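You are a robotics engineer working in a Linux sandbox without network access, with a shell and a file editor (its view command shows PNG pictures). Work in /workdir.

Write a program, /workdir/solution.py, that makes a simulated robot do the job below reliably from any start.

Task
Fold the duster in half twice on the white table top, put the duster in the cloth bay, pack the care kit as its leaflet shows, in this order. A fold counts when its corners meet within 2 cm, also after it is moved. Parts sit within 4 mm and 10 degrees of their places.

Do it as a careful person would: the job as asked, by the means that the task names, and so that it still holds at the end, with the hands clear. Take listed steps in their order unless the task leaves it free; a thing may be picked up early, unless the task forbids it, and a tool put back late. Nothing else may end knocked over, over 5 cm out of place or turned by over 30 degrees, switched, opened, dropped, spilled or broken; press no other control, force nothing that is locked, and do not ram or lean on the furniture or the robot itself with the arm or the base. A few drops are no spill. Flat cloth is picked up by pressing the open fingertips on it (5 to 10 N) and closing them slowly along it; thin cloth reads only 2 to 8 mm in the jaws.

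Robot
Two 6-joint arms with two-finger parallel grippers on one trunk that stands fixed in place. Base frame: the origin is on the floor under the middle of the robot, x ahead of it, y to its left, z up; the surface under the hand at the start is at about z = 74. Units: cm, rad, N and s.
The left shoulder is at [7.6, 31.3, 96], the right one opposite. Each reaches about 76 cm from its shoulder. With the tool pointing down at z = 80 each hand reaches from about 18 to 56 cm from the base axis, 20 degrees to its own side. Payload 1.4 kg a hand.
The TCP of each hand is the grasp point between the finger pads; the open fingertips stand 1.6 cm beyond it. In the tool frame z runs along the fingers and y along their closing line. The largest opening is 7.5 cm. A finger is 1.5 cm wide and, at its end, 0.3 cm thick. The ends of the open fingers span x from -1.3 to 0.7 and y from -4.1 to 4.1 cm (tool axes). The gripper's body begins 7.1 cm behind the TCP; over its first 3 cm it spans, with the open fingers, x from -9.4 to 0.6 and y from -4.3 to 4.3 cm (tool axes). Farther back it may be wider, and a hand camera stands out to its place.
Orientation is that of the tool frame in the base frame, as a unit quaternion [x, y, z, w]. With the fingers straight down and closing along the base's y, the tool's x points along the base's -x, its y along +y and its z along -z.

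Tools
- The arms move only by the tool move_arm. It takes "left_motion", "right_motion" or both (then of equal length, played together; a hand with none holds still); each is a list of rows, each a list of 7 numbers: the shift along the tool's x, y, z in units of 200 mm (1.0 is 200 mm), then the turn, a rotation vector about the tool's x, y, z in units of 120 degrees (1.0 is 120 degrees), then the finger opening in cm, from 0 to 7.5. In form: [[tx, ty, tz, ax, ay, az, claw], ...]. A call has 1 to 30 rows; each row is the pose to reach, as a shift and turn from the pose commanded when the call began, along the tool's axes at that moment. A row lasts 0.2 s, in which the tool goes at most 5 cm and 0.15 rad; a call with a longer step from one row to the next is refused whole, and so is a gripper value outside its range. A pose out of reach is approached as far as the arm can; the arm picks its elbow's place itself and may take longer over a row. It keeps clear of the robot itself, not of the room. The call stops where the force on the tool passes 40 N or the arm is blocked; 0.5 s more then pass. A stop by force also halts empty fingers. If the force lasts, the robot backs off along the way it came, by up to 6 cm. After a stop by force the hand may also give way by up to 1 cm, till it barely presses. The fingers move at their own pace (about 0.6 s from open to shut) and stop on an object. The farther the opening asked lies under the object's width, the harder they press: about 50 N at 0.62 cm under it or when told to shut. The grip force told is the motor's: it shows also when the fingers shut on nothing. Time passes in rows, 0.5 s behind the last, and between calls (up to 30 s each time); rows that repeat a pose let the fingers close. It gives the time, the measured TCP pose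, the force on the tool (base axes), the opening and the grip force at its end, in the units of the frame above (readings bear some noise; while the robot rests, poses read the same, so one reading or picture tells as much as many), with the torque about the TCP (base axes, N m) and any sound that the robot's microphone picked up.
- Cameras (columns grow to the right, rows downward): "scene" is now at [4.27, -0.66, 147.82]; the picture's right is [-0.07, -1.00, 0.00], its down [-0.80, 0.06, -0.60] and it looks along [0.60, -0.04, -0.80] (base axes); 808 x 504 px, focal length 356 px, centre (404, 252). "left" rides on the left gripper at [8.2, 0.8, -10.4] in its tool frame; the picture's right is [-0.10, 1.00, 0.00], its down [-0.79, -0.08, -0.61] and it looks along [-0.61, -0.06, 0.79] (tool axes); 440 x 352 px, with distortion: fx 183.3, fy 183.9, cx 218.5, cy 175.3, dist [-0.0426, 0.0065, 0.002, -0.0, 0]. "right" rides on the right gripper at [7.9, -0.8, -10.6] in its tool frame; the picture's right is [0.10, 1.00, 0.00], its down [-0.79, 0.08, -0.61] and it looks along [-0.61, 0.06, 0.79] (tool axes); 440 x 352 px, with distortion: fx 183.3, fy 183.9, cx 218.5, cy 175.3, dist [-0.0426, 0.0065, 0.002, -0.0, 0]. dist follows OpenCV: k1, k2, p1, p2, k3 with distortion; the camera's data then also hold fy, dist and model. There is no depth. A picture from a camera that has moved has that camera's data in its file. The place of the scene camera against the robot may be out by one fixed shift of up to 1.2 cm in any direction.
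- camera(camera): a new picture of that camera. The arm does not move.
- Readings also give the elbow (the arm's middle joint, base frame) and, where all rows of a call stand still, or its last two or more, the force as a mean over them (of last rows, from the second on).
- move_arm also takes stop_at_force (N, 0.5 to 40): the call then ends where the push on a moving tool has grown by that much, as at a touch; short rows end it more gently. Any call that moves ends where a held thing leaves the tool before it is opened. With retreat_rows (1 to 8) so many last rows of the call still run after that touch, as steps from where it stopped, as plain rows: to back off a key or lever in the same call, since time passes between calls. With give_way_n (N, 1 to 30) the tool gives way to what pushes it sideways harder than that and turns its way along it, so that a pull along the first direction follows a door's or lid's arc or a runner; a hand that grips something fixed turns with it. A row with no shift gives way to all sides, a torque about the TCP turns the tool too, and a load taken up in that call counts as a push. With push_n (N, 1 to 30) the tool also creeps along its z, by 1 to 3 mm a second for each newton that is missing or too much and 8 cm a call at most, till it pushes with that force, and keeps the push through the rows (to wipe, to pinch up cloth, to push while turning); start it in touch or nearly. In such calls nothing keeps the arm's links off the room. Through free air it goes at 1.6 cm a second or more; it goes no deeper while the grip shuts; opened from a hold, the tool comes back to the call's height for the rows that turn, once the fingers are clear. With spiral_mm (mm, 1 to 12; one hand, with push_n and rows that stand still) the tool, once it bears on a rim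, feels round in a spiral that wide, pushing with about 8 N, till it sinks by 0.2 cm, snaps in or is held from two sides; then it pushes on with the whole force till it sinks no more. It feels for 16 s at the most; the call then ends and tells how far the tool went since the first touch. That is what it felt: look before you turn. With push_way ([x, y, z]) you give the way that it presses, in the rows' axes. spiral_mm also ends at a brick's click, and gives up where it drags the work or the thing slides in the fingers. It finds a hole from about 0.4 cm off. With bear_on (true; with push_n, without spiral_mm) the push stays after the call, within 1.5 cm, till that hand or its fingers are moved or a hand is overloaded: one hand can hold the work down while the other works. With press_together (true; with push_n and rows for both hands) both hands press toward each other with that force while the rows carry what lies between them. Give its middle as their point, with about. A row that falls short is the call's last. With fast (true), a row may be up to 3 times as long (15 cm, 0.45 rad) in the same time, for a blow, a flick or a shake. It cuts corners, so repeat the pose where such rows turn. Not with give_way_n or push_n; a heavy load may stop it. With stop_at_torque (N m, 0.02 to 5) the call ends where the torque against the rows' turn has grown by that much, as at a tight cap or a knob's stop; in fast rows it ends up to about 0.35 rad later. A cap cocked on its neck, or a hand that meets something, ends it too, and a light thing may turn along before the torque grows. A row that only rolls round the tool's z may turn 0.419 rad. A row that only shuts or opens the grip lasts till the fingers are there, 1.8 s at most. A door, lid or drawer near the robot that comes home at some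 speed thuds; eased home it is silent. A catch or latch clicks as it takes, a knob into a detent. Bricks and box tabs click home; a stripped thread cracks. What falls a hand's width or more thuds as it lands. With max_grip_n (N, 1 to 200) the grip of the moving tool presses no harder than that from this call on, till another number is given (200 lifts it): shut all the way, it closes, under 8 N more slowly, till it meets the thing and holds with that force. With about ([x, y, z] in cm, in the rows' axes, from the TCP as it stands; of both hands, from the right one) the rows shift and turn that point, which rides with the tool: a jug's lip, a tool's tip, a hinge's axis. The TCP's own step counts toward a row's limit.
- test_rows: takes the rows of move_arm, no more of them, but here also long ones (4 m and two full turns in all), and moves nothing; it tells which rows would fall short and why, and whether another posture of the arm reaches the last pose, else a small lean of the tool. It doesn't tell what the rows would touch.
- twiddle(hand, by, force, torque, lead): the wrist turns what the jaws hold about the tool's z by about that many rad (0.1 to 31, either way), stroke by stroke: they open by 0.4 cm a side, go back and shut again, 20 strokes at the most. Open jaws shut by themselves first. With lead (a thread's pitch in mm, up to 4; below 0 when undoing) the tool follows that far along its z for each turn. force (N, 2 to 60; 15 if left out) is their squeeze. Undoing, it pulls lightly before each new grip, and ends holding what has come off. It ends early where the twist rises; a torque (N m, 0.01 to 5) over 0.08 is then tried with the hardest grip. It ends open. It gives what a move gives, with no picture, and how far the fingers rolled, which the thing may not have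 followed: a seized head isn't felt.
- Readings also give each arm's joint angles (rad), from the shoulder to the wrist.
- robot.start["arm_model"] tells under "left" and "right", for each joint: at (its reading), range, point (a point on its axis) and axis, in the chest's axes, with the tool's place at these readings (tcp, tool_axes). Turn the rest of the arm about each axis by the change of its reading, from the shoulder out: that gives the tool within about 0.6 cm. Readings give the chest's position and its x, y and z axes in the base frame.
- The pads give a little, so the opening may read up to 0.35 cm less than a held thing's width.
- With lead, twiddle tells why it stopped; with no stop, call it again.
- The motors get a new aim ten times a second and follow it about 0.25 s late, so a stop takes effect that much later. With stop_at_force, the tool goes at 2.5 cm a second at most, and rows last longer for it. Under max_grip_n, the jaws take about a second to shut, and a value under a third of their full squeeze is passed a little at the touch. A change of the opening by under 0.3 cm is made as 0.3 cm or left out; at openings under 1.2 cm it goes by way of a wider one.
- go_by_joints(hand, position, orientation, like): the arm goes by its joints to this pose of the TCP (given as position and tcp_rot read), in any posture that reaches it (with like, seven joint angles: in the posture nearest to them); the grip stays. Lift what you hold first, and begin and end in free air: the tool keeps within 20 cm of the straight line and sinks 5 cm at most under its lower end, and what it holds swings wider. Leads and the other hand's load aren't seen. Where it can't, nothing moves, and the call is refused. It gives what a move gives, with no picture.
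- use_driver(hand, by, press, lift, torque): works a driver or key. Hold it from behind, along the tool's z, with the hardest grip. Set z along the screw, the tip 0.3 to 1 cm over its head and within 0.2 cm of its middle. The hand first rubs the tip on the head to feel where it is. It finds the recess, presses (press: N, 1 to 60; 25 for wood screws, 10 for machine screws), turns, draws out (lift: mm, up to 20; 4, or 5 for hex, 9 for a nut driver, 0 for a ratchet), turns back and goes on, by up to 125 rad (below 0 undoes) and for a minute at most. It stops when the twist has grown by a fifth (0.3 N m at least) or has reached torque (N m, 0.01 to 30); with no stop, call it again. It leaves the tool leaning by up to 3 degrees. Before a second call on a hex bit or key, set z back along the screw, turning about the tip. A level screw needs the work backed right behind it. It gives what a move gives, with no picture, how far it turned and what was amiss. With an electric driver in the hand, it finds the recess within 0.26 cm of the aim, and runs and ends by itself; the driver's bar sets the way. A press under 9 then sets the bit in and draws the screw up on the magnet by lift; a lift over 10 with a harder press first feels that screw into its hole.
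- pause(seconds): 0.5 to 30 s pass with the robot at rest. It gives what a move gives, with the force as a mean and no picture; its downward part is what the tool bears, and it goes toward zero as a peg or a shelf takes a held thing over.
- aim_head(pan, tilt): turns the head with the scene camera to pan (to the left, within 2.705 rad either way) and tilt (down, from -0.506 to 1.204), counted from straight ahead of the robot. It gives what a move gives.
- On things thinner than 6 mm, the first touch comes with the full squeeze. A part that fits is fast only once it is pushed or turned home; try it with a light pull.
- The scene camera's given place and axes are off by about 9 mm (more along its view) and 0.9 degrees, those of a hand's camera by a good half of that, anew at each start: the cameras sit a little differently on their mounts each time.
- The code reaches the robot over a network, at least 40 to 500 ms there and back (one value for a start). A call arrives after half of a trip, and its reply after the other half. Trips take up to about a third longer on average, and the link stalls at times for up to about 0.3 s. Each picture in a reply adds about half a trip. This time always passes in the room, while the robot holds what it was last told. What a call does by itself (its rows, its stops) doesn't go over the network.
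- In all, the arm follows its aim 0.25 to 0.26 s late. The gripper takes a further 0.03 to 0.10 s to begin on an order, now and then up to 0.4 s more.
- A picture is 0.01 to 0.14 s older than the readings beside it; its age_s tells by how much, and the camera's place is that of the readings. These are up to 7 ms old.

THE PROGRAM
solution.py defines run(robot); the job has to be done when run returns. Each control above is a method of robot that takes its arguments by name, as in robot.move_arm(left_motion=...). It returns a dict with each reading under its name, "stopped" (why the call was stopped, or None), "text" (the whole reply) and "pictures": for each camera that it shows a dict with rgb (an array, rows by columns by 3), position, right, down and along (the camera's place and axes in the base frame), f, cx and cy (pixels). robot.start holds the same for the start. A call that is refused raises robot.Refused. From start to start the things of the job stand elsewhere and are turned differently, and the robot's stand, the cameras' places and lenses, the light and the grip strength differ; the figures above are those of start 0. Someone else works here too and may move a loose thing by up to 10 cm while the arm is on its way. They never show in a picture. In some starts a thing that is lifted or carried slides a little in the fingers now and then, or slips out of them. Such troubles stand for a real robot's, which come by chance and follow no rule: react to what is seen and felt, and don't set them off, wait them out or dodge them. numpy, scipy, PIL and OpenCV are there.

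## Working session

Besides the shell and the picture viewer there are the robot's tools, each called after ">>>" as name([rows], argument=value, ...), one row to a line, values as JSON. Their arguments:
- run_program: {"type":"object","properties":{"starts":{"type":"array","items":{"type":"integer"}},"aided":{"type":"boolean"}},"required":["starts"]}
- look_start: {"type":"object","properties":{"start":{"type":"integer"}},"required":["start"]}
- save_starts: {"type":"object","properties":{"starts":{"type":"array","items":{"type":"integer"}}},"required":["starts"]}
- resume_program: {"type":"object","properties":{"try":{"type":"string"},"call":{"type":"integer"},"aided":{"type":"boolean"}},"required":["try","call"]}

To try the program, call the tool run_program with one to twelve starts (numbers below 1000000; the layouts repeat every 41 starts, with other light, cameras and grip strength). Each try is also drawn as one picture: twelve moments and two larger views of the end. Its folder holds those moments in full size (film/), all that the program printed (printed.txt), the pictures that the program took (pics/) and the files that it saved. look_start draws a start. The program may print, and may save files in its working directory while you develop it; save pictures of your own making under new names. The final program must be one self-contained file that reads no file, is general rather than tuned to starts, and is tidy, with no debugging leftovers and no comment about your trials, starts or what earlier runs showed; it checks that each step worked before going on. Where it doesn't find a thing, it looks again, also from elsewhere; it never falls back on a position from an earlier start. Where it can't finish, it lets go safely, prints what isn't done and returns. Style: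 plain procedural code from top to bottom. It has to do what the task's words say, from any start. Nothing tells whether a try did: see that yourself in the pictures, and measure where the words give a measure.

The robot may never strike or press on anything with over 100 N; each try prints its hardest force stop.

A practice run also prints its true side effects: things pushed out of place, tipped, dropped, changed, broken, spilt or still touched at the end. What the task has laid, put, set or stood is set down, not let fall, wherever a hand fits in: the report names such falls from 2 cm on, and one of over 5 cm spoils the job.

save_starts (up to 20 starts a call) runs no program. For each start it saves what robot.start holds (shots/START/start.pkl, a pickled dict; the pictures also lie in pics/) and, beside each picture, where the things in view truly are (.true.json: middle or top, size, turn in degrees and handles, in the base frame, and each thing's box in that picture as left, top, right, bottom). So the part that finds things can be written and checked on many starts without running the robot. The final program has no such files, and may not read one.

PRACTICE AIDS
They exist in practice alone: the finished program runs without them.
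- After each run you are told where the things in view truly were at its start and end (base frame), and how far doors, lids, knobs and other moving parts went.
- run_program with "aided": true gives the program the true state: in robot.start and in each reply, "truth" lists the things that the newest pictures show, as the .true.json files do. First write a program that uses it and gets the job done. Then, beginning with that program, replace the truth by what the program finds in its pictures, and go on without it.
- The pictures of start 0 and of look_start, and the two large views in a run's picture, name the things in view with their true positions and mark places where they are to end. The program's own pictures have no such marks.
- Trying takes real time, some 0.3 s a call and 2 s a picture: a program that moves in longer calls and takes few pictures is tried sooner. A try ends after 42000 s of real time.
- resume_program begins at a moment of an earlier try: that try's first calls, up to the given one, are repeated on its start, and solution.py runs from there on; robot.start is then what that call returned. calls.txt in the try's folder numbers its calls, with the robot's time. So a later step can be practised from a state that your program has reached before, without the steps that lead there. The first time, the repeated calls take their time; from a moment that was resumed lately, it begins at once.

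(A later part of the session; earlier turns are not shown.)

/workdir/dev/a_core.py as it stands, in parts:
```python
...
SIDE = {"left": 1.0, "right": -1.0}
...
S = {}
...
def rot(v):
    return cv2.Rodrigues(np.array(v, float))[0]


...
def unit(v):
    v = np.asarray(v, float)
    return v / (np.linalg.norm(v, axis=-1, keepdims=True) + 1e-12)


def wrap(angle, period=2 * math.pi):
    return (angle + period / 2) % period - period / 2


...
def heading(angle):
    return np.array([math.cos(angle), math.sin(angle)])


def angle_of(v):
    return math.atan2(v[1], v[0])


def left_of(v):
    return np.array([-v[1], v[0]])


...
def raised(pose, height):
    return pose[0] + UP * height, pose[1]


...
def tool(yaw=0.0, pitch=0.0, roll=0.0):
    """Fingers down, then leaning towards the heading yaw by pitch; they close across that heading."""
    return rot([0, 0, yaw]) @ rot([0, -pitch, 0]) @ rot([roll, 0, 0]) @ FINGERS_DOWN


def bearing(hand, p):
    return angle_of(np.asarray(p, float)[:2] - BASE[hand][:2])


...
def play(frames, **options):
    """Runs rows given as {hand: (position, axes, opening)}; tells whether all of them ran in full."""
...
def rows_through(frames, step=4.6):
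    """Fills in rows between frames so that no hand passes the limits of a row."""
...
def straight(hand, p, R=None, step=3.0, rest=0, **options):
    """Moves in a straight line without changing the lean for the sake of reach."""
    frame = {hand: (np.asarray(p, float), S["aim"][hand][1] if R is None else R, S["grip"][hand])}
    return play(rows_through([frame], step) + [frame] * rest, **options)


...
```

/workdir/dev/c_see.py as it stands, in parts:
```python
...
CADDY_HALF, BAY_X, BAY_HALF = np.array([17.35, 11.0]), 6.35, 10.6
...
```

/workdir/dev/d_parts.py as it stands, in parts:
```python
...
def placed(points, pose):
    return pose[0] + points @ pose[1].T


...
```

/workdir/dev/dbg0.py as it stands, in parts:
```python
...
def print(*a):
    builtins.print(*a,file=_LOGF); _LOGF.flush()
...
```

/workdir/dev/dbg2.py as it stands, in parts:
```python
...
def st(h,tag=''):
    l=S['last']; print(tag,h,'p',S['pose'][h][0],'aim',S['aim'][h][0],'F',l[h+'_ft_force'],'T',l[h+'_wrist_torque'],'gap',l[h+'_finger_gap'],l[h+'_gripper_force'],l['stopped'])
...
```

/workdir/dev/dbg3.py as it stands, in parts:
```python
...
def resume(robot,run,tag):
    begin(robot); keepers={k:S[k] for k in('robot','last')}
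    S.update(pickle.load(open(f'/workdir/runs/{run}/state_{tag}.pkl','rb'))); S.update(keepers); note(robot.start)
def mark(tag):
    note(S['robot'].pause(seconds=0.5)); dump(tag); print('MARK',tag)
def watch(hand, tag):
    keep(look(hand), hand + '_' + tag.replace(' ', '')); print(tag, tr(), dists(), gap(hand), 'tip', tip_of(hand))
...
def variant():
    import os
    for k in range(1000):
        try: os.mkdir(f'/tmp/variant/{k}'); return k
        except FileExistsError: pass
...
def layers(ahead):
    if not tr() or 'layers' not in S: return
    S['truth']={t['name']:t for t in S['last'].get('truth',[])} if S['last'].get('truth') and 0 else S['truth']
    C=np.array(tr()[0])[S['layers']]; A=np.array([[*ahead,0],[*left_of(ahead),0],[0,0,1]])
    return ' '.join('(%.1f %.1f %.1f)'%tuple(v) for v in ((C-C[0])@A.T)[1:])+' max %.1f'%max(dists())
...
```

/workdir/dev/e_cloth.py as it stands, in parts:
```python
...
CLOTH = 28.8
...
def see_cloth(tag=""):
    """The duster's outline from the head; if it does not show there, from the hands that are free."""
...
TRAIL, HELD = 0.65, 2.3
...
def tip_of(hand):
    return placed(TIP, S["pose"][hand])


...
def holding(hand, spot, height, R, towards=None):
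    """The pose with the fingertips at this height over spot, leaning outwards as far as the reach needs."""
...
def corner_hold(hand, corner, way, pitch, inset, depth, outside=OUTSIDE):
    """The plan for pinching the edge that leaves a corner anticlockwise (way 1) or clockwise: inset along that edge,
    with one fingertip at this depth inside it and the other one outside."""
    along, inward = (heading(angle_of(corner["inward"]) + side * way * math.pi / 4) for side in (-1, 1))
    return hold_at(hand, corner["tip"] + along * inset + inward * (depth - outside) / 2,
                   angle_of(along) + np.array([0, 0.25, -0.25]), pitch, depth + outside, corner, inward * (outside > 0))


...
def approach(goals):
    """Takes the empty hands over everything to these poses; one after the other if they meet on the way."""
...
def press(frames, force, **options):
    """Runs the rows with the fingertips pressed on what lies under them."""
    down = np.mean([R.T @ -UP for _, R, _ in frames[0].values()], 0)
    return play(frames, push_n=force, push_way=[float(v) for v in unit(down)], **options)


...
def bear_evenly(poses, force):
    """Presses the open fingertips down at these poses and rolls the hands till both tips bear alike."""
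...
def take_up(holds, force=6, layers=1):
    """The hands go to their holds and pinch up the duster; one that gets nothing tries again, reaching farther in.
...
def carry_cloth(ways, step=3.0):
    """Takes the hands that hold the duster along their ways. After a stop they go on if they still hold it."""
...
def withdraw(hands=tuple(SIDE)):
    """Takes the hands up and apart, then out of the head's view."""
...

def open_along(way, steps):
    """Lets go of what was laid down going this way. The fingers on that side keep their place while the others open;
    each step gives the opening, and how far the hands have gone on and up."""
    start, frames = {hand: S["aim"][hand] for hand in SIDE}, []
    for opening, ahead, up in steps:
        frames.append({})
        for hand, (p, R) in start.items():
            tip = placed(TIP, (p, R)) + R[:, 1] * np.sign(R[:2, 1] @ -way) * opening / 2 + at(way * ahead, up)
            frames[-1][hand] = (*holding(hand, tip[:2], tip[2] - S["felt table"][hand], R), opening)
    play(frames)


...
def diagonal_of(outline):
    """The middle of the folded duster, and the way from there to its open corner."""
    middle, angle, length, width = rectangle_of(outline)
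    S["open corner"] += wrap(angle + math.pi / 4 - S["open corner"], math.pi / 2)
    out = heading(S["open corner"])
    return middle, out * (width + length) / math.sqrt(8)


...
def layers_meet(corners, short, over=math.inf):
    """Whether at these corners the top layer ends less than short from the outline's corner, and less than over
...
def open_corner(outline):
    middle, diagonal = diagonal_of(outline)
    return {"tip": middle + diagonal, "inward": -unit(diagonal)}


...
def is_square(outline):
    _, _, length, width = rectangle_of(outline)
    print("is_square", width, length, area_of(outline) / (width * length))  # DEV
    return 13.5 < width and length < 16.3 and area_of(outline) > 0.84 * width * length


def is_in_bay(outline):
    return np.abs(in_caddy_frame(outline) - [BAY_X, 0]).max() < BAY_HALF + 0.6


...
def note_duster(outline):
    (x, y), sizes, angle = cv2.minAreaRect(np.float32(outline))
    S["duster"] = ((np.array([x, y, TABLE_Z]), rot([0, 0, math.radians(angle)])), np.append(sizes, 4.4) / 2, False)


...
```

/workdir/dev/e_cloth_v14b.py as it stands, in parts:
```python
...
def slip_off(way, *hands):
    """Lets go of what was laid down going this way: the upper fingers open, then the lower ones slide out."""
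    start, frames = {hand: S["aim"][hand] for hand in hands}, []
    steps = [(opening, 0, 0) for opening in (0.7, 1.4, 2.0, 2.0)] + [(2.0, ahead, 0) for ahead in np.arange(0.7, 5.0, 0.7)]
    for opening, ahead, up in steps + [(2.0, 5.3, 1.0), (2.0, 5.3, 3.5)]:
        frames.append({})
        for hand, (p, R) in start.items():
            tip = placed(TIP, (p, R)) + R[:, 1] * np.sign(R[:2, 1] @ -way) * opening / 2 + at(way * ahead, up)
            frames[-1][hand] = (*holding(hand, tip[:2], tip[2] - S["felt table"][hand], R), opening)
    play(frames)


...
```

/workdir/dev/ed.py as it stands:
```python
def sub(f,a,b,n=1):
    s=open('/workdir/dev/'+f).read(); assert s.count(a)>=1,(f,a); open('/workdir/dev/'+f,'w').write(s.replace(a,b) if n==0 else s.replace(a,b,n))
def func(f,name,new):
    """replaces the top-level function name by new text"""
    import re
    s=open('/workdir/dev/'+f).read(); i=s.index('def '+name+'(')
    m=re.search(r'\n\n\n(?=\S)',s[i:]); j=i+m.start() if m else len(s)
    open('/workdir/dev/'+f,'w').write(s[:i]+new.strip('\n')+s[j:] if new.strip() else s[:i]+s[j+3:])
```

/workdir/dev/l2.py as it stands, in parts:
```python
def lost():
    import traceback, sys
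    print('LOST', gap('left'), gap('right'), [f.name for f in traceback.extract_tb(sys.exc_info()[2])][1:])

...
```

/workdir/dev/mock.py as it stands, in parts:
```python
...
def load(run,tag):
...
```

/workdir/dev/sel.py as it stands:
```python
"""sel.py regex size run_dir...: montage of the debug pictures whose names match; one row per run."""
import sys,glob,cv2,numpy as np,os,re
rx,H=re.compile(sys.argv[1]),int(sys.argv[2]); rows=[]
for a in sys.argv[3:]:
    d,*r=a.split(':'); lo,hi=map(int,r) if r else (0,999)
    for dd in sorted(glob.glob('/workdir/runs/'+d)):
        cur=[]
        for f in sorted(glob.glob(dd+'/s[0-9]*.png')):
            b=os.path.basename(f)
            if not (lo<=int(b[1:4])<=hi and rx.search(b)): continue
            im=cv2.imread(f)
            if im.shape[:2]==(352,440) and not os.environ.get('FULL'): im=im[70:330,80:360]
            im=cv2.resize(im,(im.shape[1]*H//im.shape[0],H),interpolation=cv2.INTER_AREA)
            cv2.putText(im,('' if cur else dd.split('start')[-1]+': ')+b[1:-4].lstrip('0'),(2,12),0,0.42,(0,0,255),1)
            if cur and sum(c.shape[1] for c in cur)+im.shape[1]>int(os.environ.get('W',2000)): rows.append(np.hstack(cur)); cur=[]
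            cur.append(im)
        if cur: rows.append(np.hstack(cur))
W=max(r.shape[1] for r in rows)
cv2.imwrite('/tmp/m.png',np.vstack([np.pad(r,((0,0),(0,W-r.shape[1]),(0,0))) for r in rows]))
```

```bash
cd /workdir/dev; cat dbg2.py dbg3.py dbg4.py mk.sh b.sh build.py
```

```text
import pickle, builtins
_LOGF=open('log.txt','w')
def print(*a):
    builtins.print('%6.1f'%S.get('last',{}).get('time',0),*a,file=_LOGF); _LOGF.flush()
np.set_printoptions(suppress=True,precision=2,linewidth=200)
d=math.radians
_N=[0]
TN={'pot':'touch up pot','tin':'green beeswax tin','bottle':'worktop oil bottle','cork':'cork block',**{c:c+' filler stick' for c in ("black", "brown", "yellow", "white")}}
def tr():
    t=S.get('truth',{}).get('duster')
    return t and (t['own_corners'],t['lies_open'],t['top_z'])
def keep(cam,tag,pts=(),shapes=(),k=1):
    _N[0]+=1
    im=cv2.resize(cam['rgb'][:,:,::-1],None,fx=k,fy=k,interpolation=cv2.INTER_CUBIC).copy()
    for p in pts:
        u=(project(cam,p)+.5)*k-.5; cv2.drawMarker(im,(int(round(u[0])),int(round(u[1]))),(255,0,0),cv2.MARKER_CROSS,9,1)
    for sh,pose in shapes:
        _,px,_,ok=edges_seen(sh,cam,pose[0][None],pose[1])
        for u in (px[ok]+.5)*k-.5: cv2.circle(im,(int(round(u[0])),int(round(u[1]))),0,(255,255,0),-1)
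    cv2.imwrite(f's{_N[0]:03d}_{tag}.png',im if cam['name']=='scene' else im[::-1,::-1])
def snap(name='scene',tag=''):
    c=picture(name); keep(c,name+tag); print('snap',_N[0],name,tag,tr()); return c
def st(h,tag=''):
    l=S['last']; print(tag,h,'p',S['pose'][h][0],'aim',S['aim'][h][0],'F',l[h+'_ft_force'],'T',l[h+'_wrist_torque'],'gap',l[h+'_finger_gap'],l[h+'_gripper_force'],l['stopped'])
def top(tag='',cam=None,pts=(),k=7,c=None):
    cam=cam or picture('scene'); _N[0]+=1
    c=c if c is not None else S['zone']['middle']
    x1,y1=c[0]+25,c[1]+25
    X,Y=np.meshgrid(x1-np.arange(50*k)/k,y1-np.arange(50*k)/k,indexing='ij')
    im=sample(cam['rgb'],project(cam,np.stack([X,Y,0*X+74.2],-1)))[:,:,::-1].copy()
    t=S['truth'].get('duster')
    if t:
        for i,q in enumerate(t['own_corners']): cv2.putText(im,str(i),(int((y1-q[1])*k)-4,int((x1-q[0])*k)+4),0,0.5,(255,0,0),1)
    for q in pts: cv2.drawMarker(im,(int((y1-q[1])*k),int((x1-q[0])*k)),(0,160,0),cv2.MARKER_CROSS,9,1)
    cv2.imwrite(f's{_N[0]:03d}_{tag}.png',im)
    print('top',_N[0],tag,tr())
    return cam
def dist():
    if not tr(): return
    C=np.array(tr()[0]); print('   dist',[round(norm(C[i]-C[j]),1) for i,j in((0,1),(1,2),(2,3),(3,0),(0,2),(1,3))])
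def dump(tag):
    pickle.dump({k:v for k,v in S.items() if k not in('robot','last')},open(f'state_{tag}.pkl','wb'))

def top(tag='',cam=None,outline=None,k=6,c=None,pts=()):
    cam=cam or picture('scene'); _N[0]+=1
    c=c if c is not None else S['zone']+[14,0]
    x1,y1=c[0]+24,c[1]+25
    X,Y=np.meshgrid(x1-np.arange(48*k)/k,y1-np.arange(50*k)/k,indexing='ij')
    im=sample(cam['rgb'],project(cam,np.stack([X,Y,0*X+74.2],-1)))[:,:,::-1].copy()
    px=lambda q:(int((y1-q[1])*k),int((x1-q[0])*k))
    t=S['truth'].get('duster'); off=gauge()
    if t:
        for i,q in enumerate(t['own_corners']):
            u=px(np.array(q[:2])+off); cv2.putText(im,str(i),(u[0]-4,u[1]+4),0,0.45,(255,0,0),1)
    if outline is not None:
        for q in corners_of(outline):
            if q['flaw']<1.5: cv2.line(im,px(q['tip']-q['inward']*2.5),px(q['tip']-q['inward']*1),(0,160,0) if q['flaw']<1 else (0,0,255),2)
    for q in pts: cv2.drawMarker(im,px(q),(0,160,0),cv2.MARKER_CROSS,9,1)
    cv2.imwrite(f's{_N[0]:03d}_T{tag}.png',im)
    print('top',_N[0],tag,tr(),'area',outline is not None and round(area_of(outline)), dists())
    return cam
def gauge():
    t=S['truth'].get('care kit caddy')
    if t and 'gauge' not in S: S['gauge']=S['caddy'][0][:2]-t['centre'][:2]
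    return S.get('gauge',np.zeros(2))
def dists():
    if not tr(): return
    C=np.array(tr()[0]); return [round(norm(C[i]-C[j]),1) for i,j in((0,1),(1,2),(2,3),(3,0),(0,2),(1,3))]
def near_corner(p):
    if not tr(): return
    E=np.array(tr()[0])[:,:2]+gauge()-p; i=int(np.linalg.norm(E,axis=1).argmin()); return i,E[i].round(1)
def resume(robot,run,tag):
    begin(robot); keepers={k:S[k] for k in('robot','last')}
    S.update(pickle.load(open(f'/workdir/runs/{run}/state_{tag}.pkl','rb'))); S.update(keepers); note(robot.start)
def mark(tag):
    note(S['robot'].pause(seconds=0.5)); dump(tag); print('MARK',tag)
def watch(hand, tag):
    keep(look(hand), hand + '_' + tag.replace(' ', '')); print(tag, tr(), dists(), gap(hand), 'tip', tip_of(hand))
def pairs(ahead):
    if not tr(): return
    C=np.array(tr()[0]); A=np.array([[*ahead,0],[*left_of(ahead),0],[0,0,1]]); m=C.mean(0); m[2]=74
    return 'in frame', ((C-m)@A.T).round(1).tolist()
def variant():
    import os
    for k in range(1000):
        try: os.mkdir(f'/tmp/variant/{k}'); return k
        except FileExistsError: pass
def set_layers(outline):
    if not tr(): return
    C=np.array(tr()[0]); o=np.argsort(C[:,0]); far,near=list(o[2:]),list(o[:2])
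    mate={f:next((n for n in near if (n-f)%2),near[0]) for f in far}
    far.sort(key=lambda f:C[f,2]+C[mate[f],2])
    S['layers']=[far[0],far[1],mate[far[1]],mate[far[0]]]
def layers(ahead):
    if not tr() or 'layers' not in S: return
    S['truth']={t['name']:t for t in S['last'].get('truth',[])} if S['last'].get('truth') and 0 else S['truth']
    C=np.array(tr()[0])[S['layers']]; A=np.array([[*ahead,0],[*left_of(ahead),0],[0,0,1]])
    return ' '.join('(%.1f %.1f %.1f)'%tuple(v) for v in ((C-C[0])@A.T)[1:])+' max %.1f'%max(dists())
def sample_view(view,tag,ahead):
    _N[0]+=1
    pickle.dump(dict(view={k:view.get(k) for k in('pose','f','c','dist','rgb','name','gap','tool')},truth=tr(),gauge=gauge(),
        S={k:v for k,v in S.items() if k in('fix','own gripper','caddy','table','parts','layers','open corner','zone','far','pose','felt table')}),open(f'v{_N[0]:03d}_{tag}.pkl','wb'))
    keep(view,tag); print(tag.upper(),layers(ahead))
def strip_err(ahead):
    if not tr(): return
    C=np.array(tr()[0]); A=np.array([[*ahead,0],[*left_of(ahead),0],[0,0,1]]); Q=(C-C.mean(0))@A.T
    o=np.argsort(-Q[:,1]); out=[]
    for pair in (o[:2],o[2:]):
        b,t=sorted(pair,key=lambda i:C[i,2]); out.append('(%.1f %.1f %.1f)'%tuple(Q[t]-Q[b]))
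    return ' '.join(out)
def side_view(hand,corner,ahead,yaw,pitch,tag):
    S['grip'][hand]=OPEN
    R=tool(yaw,pitch); cam=R@np.array([8.0,0,-12.1])
    ok=travel({hand:[holding(hand,corner+heading(yaw)*(1.5),2.6,R)]})
    view=look(hand); S['far']=(corner,ahead); sample_view(view,tag,ahead)
def samples1(end,ahead):
    S.pop('layers',None); S['ahead']=ahead
    watch('left','released'); watch('right','released'); print('FOLDED',strip_err(ahead))
def samples2(end,ahead,width):
    S['ahead']=ahead
    watch('left','released'); print('RELEASED',layers(ahead))
def ironed(hand,tip,outward):
    play([{hand:(S['aim'][hand][0]-at(outward*3.0,0),S['aim'][hand][1],OPEN)}]*4)
    view=look(hand); S['far']=(tip,outward); sample_view(view,('one' if S['folds']==1 else 'two')+hand,S['ahead'])
    print('IRONED',hand,strip_err(S['ahead']) if S['folds']==1 else layers(S['ahead']), 'moved', near_corner(tip))

def uvz(p):
    O, U = S['frame']
    q = np.atleast_2d(p) - at(O, 74)
    return np.stack([q[:, :2] @ U, q[:, :2] @ -left_of(U), q[:, 2]], 1).round(1).tolist()

def state(tag):
    if not tr(): return
    C = np.array(tr()[0])[S['layers']] + at(gauge(), 0)
    print(tag, uvz(C), 'L', uvz(tip_of('left')), gap('left'), 'max', max(dists()))

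def set_layers(U):
    C = np.array(tr()[0]); o = np.argsort(C[:, :2] @ U); far, near = list(o[2:]), list(o[:2])
    mate = {f: next((n for n in near if (n - f) % 2), near[0]) for f in far}
    far.sort(key=lambda f: C[f, 2] + C[mate[f], 2])
    S['layers'] = [far[0], far[1], mate[far[1]], mate[far[0]]]

def samples2(tag, O=None, U=None):
    keep(look('left'), 'f2' + tag)
    if O is not None:
        S['frame'] = (O, U); set_layers(U)
    state(tag.upper())

def packet_views(outline):
    middle, diagonal = diagonal_of(outline)
    U = heading(S['open corner'] + math.pi / 4); V = -left_of(U); S['far'] = (middle, diagonal, outline)
    S['grip']['left'] = OPEN
    for k, (tag, u, v, z, yaw, pitch) in enumerate((('pktop', 3, 0, 6.5, 0, 0.15), ('pklow', 3.5, 1, 2.8, 0, 0.45), ('pkcorner', 5.4, 5.4, 3, -0.785, 0.15))):
        pose = holding('left', middle + u * U + v * V, z, tool(angle_of(-U) + yaw, pitch))
        if clearance(placed(hand_points(OPEN), pose), obstacles(('duster',))) > 0.5:
            travel({'left': [pose]}) if k else go_over('left', pose)
            sample_view(look('left'), tag, U)
    withdraw(['left'])

def samples1(end, ahead):
    S.pop('layers', None); S['ahead'] = ahead; S['far'] = (end, ahead)
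    S['grip'].update(left=OPEN, right=OPEN)
    travel(facing(end, ahead, 25, [(2, 4.0)] * 2))
    for hand in SIDE: sample_view(look(hand), 'one' + hand, ahead)
    print('FOLDED', strip_err(ahead))


def hanging(tag, hands):
    keep(picture('scene'), 'hang' + tag)
    if tr():
        C = np.array(tr()[0]) + at(gauge(), 0)
        print('HANG', tag, len(hands), 'below', (tip_of(list(hands)[0])[2] - C[:, 2]).round(1), dists())

def patted(tag, corners):
    return
    for hand in corners:
        keep(look(hand), 'pat' + tag + hand)
        print('   pat', tag, hand, tip_of(hand) - at(corners[hand]['tip'], 74), S['last'][hand + '_ft_force'],
              tr() and [(np.array(c) + at(gauge() - corners[hand]['tip'], -74)).round(1).tolist() for c in tr()[0] if norm(c[:2] - corners[hand]['tip']) < 9])

def samples3(tag):
    for hand in SIDE: keep(look(hand), 'sq' + tag + hand)
    print('SQ', tag, layers(heading(0)), gap('left'), gap('right'), tip_of('left'), tip_of('right'), tr() and tr()[0][S['layers'][0]])

def tent(tag, ahead):
    sample_view(look('left'), 'tent' + tag, ahead) if tag == 'raised' else keep(look('left'), 'tent' + tag)
    if tag in ('raised', 'up'): keep(look('right'), 'tentR' + tag)
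    if tr():
        A = np.array([[*ahead, 0], [*-left_of(ahead), 0], [0, 0, 1]]); O = at(tip_of('left')[:2], 74)
        C = np.array(tr()[0])[S['layers']] + at(gauge(), 0)
        print('TENT', tag, 'top/bottom', ((C[2:] - O) @ A.T).round(1).tolist(), 'tipz %.2f' % (tip_of('left')[2] - 74), 'K', ((tip_of('right') - O) @ A.T).round(1), 'F', S['last']['left_ft_force'][2], gap('left'), gap('right'), 'far', C[0].round(1))

def near_corner3(p):
    if not tr(): return
    E = np.array(tr()[0]) + at(gauge(), 0) - p; i = int(np.linalg.norm(E, axis=1).argmin()); return i, E[i].round(1).tolist()

def show(tag, a):
    keep(look('left'), 'L' + tag)
    if not tr(): return
    A = np.array([[*a, 0], [*-left_of(a), 0], [0, 0, 1]]); O = at(S['P0'], 74)
    C = np.array(tr()[0])[S['layers']] + at(gauge(), 0)
    print('SHOW', tag, 'top/bot', ((C[2:] - O) @ A.T).round(1).tolist(), 'L', ((tip_of('left') - O) @ A.T).round(1), 'K', ((tip_of('right') - O) @ A.T).round(1),
          'in tool', ((C[2:] - tip_of('left')) @ S['pose']['left'][1]).round(1).tolist(), 'F', S['last']['left_ft_force'][2], gap('left'), gap('right'), 'far', ((C[:2] - O) @ A.T).round(1).tolist())

#!/bin/bash
cd /workdir/dev; cat a_core.py b_cal.py c_see.py d_parts.py e_cloth.py f_run.py dbg2.py dbg3.py dbg4.py "$@" > ../solution.py; python3 -m pyflakes ../solution.py 2>/dev/null | grep -v redefinition | head; python3 -c "import ast;ast.parse(open('../solution.py').read())"
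#!/bin/bash
# b.sh regex_for_log regex_for_pics height runs...
cd /workdir/dev; date; L=$1; P=$2; H=$3; shift 3
for r in "$@"; do for d in ../runs/$r*; do echo == $d; grep -E "$L" $d/log.txt | cut -c1-230; grep -A12 Traceback $d/printed.txt | tail -4; done; done
W=1900 python3 sel.py "$P" $H $(for r in "$@"; do echo "$r*"; done)
"""builds the final solution.py"""
import re,ast
s=''.join(open('/workdir/dev/%s.py'%f).read() for f in 'a_core b_cal c_see d_parts e_cloth f_run'.split())
s=''.join(l for l in s.splitlines(True) if not l.rstrip().endswith('# DEV'))
s=re.sub(r'see_cloth\((tag=)?"\w*"\)','see_cloth()',s)
tree=ast.parse(s)
for n in tree.body:
    for name in [n.name] if hasattr(n,'name') else [t.id for x in getattr(n,'targets',[]) for t in ast.walk(x) if isinstance(t,ast.Name)]:
        if len(re.findall(r'\b%s\b'%name,s))<2 and name!='run': print('unused',name)
open('/workdir/solution.py','w').write(s); print(len(s.splitlines()),'lines; longest',max(map(len,s.splitlines())))
```

```bash
cd /workdir/dev; nproc; grep -nE "MARK|RELEASED|PATTED|GOT|WALL|pinch|top " ../runs/171*/log.txt | cut -c1-250; grep -n pause ../runs/171*/calls.txt | tail -3; python3 - <<'E'
import pickle,glob
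s=pickle.load(open(glob.glob('/workdir/runs/171*/state_packet.pkl')[0],'rb'))
print(s['caddy'][0],s['table'],s['zone'],s['open corner'],s['felt table'])
E
ls -d ../runs/171*; ls /tmp/variant
```

```text
2
1: 469.6 top 1 a ([[43.4, -14.2, 74.1], [43.4, -14.1, 74.9], [43.4, 15.0, 74.4], [43.4, 15.0, 74.1]], 0.51, 75.4) area 436 [0.8, 29.1, 0.3, 29.2, 29.2, 29.1]
2: 495.3 top 2 b ([[63.6, 3.8, 74.1], [63.4, 3.9, 74.9], [35.2, 8.2, 74.5], [35.6, 8.4, 74.1]], 0.51, 75.5) area 422 [0.8, 28.5, 0.6, 28.4, 28.7, 28.2]
11: 517.2    pinch right [35.22 -5.87] open 3.6 down [-0.29  0.03  0.14] got [0.54 1.37 0.28] gap 0.2 (2, [-0.7, 12.2, -1.6])
24: 557.8 RELEASED (0.1 0.1 0.1) (0.9 -0.8 0.1) (0.3 -0.9 0.9) max 1.3
28: 580.9 PATTED (0.0 0.1 0.1) (0.9 -0.8 0.1) (0.2 -0.8 0.9) max 1.3
33: 596.2 top 22 packet ([[44.1, 11.7, 74.1], [44.1, 11.8, 74.2], [45.1, 11.0, 74.2], [44.4, 11.0, 75.0]], 0.26, 75.9) area 203 [0.1, 1.3, 1.1, 1.2, 1.2, 1.2]
35: 598.1 MARK packet
40: 622.4    pinch right [36.56 -4.65] open 6.2 down [-0.21  0.04  0.2 ] got [0.7  1.38 0.25] gap 0.25 (3, [8.2, 12.5, -0.6])
42: 622.4 GOT (0.0 0.1 0.1) (0.5 -1.2 0.1) (0.1 -0.9 1.0) max 1.4
44: 632.0 WALL (0.0 -0.2 0.2) (-0.3 -2.6 0.2) (-0.6 -3.2 1.2) max 3.4
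45: 644.0 top 26 bay ([[39.8, -33.1, 74.5], [39.9, -33.0, 74.6], [42.5, -32.6, 74.6], [42.8, -32.3, 75.5]], 0.26, 77.4) area 191 [0.2, 2.6, 1.0, 3.3, 2.7, 3.1]
34:34 45.0 s pause
220:220 381.2 s pause
328:328 598.1 s pause
[ 43.49626991 -39.75028956  73.99999994] [56.37896307 -6.89461662] [25.  -1.5] 0.8721558065162563 {'left': np.float64(74.16482057178177), 'right': np.float64(74.04466909106407)}
../runs/171_start1
0
1
```

```bash
cd /workdir/dev; cat ed.py; cp e_cloth.py e_cloth_v17.py; cat > /tmp/e.py <<'E'
from ed import *
func('e_cloth.py','stow','''def slide_to_bay(outline):
    """Presses the open fingertips on the folded duster and slides it beside the bay, its second crease foremost."""
    middle, diagonal = diagonal_of(outline)
    turn = wrap(angle_of(S["caddy"][1][:, 1]) + math.pi / 4 - S["open corner"])
    poses = [holding("right", middle + share * (beside_bay() - middle), 0.7,
                     tool(bearing("right", (middle + beside_bay()) / 2) + turn * (share - 0.5)))
             for share in list(np.linspace(0, 1, 27)) + [1] * 3]
    S["grip"]["right"] = 7.0
    approach({"right": raised(poses[0], 4.0)})
    if play(rows_through([{"right": (*raised(poses[0], up), 7.0)} for up in (1.5, 0.5, 0.5)], 2.0)):
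        bear_evenly({"right": poses[0]}, 4)
        p0, R0 = S["aim"]["right"]
        press([{"right": (p + p0 - poses[0][0], R0 @ poses[0][1].T @ R, 7.0)} for p, R in poses], 4)
        S["open corner"] += turn
    st("right", "slid")  # DEV
    straight("right", *raised(S["aim"]["right"], 5.0), step=1.5)


def beside_bay(distance=CADDY_HALF[1] + 14):
    return placed(np.array([BAY_X, distance, 0]), S["caddy"])[:2]


def stow(outline):
    """Scoops up the middle of the second crease, which wraps all layers, and tows the duster over the rim into the bay."""
    middle, diagonal = diagonal_of(outline)
    hold = corner_hold("right", {"tip": middle + left_of(diagonal), "inward": -unit(left_of(diagonal))}, 1, 0.1, CLOTH / 4, V["depth"])
    if hold is None:
        raise LostHold
    take_up({"right": hold}, V["force"], 4)
    watch("right", "got"); print("GOT", layers(heading(S["open corner"] - math.pi / 4)))  # DEV
    here, ahead = tip_of("right")[:2], S["caddy"][1][:, 0]
    stations = [(here - 2 * left_of(ahead), 2.2, 0.5)]
    stations += [(beside_bay(y), height, 1) for y, height in ((13, 5.0), (9, 5.3), (3, 5.0), (-1, 3.6), (-4.5, 1.9))]
    for spot, height, share in stations:
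        carry_cloth({"right": [holding("right", spot, height, rot(ahead * TRAIL * share) @ tool(angle_of(ahead), 0.1))]}, 1.0)
        watch("right", "tow"); print("TOW", layers(heading(math.pi / 2)))  # DEV
    open_along(-left_of(ahead), [(0.8, 0.4, 0), (1.6, 1, 0), (2.4, 1.6, 0), (3.2, 2.2, 0.2), (4, 3, 0.8), (4, 3, 2), (4, 3, 4), (4, 3, 6)], ["right"])
    S["folds"] = 3
''')
sub('e_cloth.py','def open_along(way, steps):','def open_along(way, steps, hands=tuple(SIDE)):')
sub('e_cloth.py','start, frames = {hand: S["aim"][hand] for hand in SIDE}, []','start, frames = {hand: S["aim"][hand] for hand in hands}, []')
E
PYTHONPATH=. python3 /tmp/e.py; cat > y1.py <<'E'

V = {}
def run(robot):
    V.update([dict(depth=4.5, force=8), dict(depth=3.2, force=7), dict(depth=5.8, force=8)][variant() % 3]); print('VAR', V)
    resume(robot, '171_start1', 'packet')
    try:
        slide_to_bay(see_cloth('a')); withdraw()
        o = see_cloth('beside'); is_square(o); note_duster(o); print('SLID', diagonal_of(o), beside_bay(), S['open corner'], layers(heading(S['open corner'] - math.pi / 4))); mark('beside')
        stow(o)
        withdraw(); o = see_cloth('bay'); print('BAY', layers(heading(math.pi / 2)), is_in_bay(o), is_square(o), layers_meet({"right": open_corner(o)}, 2.0))
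    except LostHold:
        lost()
E
rm -rf /tmp/variant/*; ./mk.sh l2.py y1.py
```

```text
def sub(f,a,b,n=1):
    s=open('/workdir/dev/'+f).read(); assert s.count(a)>=1,(f,a); open('/workdir/dev/'+f,'w').write(s.replace(a,b) if n==0 else s.replace(a,b,n))
def func(f,name,new):
    """replaces the top-level function name by new text"""
    import re
    s=open('/workdir/dev/'+f).read(); i=s.index('def '+name+'(')
    m=re.search(r'\n\n\n(?=\S)',s[i:]); j=i+m.start() if m else len(s)
    open('/workdir/dev/'+f,'w').write(s[:i]+new.strip('\n')+s[j:] if new.strip() else s[:i]+s[j+3:])
```

>>> resume_program(try="171_start1", call=328, aided=true)

```text
start 1: the program ran to its end; ended at 681 s after 46 calls; force stops 0; side effects: none; picture: runs/172_start1/film.png
truly, at the start (base frame, cm): duster middle [46.8, -9.9, 76.3], its own corners [[42.0, -10.0, 74.1], [47.0, -18.9, 74.1], [41.4, -12.8, 78.1], [45.3, 1.7, 74.1]], 20% lying open; white table top top [56.0, -7.0, 74.0], turned -90.0 degrees; cloth bay top [49.5, -39.5, 74.4], turned -90.0 degrees; worktop oil bottle middle [41.2, 33.7, 79.6], turned 100.0 degrees; green beeswax tin middle [39.8, 13.2, 76.3], turned 169.0 degrees; touch up pot middle [34.1, 33.1, 76.9], turned 22.0 degrees; cork block middle [67.2, 37.2, 77.7], turned -61.0 degrees; brown filler stick middle [35.2, 22.5, 77.0], turned 163.0 degrees; white filler stick middle [25.9, 11.2, 77.0], turned 16.0 degrees; black filler stick middle [52.5, 30.4, 77.0], turned 38.0 degrees; yellow filler stick middle [59.9, 8.6, 77.0], turned -160.0 degrees; care kit caddy middle [43.1, -39.5, 75.7], turned -90.0 degrees
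truly, at the end (base frame, cm): duster middle [50.2, -37.6, 74.7], its own corners [[43.5, -29.9, 74.5], [43.6, -29.7, 74.5], [44.6, -29.6, 74.6], [43.8, -31.9, 75.4]], 26% lying open; white table top top [56.0, -7.0, 74.0], turned -90.0 degrees; cloth bay top [49.5, -39.5, 74.4], turned -90.0 degrees; worktop oil bottle middle [41.2, 33.7, 79.6], turned 100.0 degrees; green beeswax tin middle [45.4, 44.1, 76.3], turned -146.0 degrees; touch up pot middle [34.1, 33.1, 76.9], turned 22.0 degrees; cork block middle [67.2, 37.2, 77.7], turned -61.0 degrees; brown filler stick middle [27.7, 37.7, 77.0], turned -161.0 degrees; white filler stick middle [34.9, 41.5, 77.0], turned 108.0 degrees; black filler stick middle [52.5, 30.4, 77.0], turned 38.0 degrees; yellow filler stick middle [27.3, 44.7, 77.0], turned -101.0 degrees; care kit caddy middle [43.1, -39.5, 75.7], turned -90.0 degrees; care kit leaflet middle [77.6, -28.9, 87.3], turned -93.0 degrees; folded shorts middle [41.0, 73.8, 76.4], turned -89.0 degrees; folded shorts middle [40.4, 72.9, 74.8], turned -91.0 degrees
```

```bash
cd /workdir/dev; ./b.sh 'VAR|SLID|slid|GOT|TOW|BAY|pinch|LOST|MEASURE|PLAY|bear' '.' 260 172
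```

```text
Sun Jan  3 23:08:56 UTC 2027
== ../runs/172_start1
   0.0 VAR {'depth': 4.5, 'force': 8}
 607.4    bear right 0.64 4.9 [0.28 0.21]
 608.8    bear right -1.00 4.5 [0.3  0.18]
 610.1    bear right -0.51 6.2 [0.24 0.21]
 611.6    bear right -0.72 4.5 [0.22 0.17]
 613.0    bear right -0.21 4.4 [0.22 0.2 ]
 619.8 slid right p [ 49.2  -14.34  76.01] aim [ 49.2  -14.34  76.01] F [-0.4, 2.2, 5.6] T [0.07, 0.07, -0.06] gap 6.97 0.2 None
 628.5 SLID (array([ 49.26, -15.1 ]), array([-7.58,  7.9 ])) [ 49.95 -14.78] 2.335403058404042 (0.1 0.1 0.1) (0.7 -0.9 0.1) (-0.1 -0.6 1.0) max 1.2
 639.7    bear right 0.88 9.7 [ 0.13 -0.75]
 641.1    bear right 0.90 10.3 [ 0.11 -0.71]
 642.5    bear right 0.81 9.2 [ 0.08 -0.35]
 643.9    bear right 0.78 10.5 [ 0.06 -0.15]
 645.3    bear right 0.88 9.7 [0.04 0.14]
 646.8    bear right -0.28 9.6 [0.04 0.15]
 653.8    pinch right [ 48.49 -20.35] open 5.7 down [0.04 0.15 0.14] got [-0.15  2.57  0.21] gap 1.0 (3, [-4.7, 11.6, 0.1])
 653.8 GOT (0.1 0.1 0.1) (0.7 -0.9 0.1) (-0.2 -0.6 0.9) max 1.2
 656.4 TOW (0.0 0.0 0.1) (0.5 -1.0 0.1) (-1.3 -0.3 0.9) max 2.1
 659.5 TOW (0.1 0.1 0.1) (0.7 -0.9 0.1) (-1.6 -0.6 1.0) max 2.5
 662.0 TOW (0.1 0.1 0.1) (0.5 -1.0 0.1) (-1.7 -0.4 0.8) max 2.4
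 664.7 TOW (0.1 0.2 0.0) (0.4 -0.8 0.0) (-1.2 -0.2 1.6) max 2.3
 667.2 TOW (0.0 -0.1 0.6) (0.0 -1.2 1.1) (-0.9 -0.5 -0.4) max 1.9
 669.4 TOW (0.1 -0.1 0.0) (0.2 -1.2 0.1) (-2.1 -0.3 0.9) max 2.6
 680.7 MEASURE 3 right 0.3 0.4
 680.7 BAY (0.2 -0.1 0.0) (0.3 -1.1 0.1) (-2.0 -0.3 0.9) max 2.6 True True True
```

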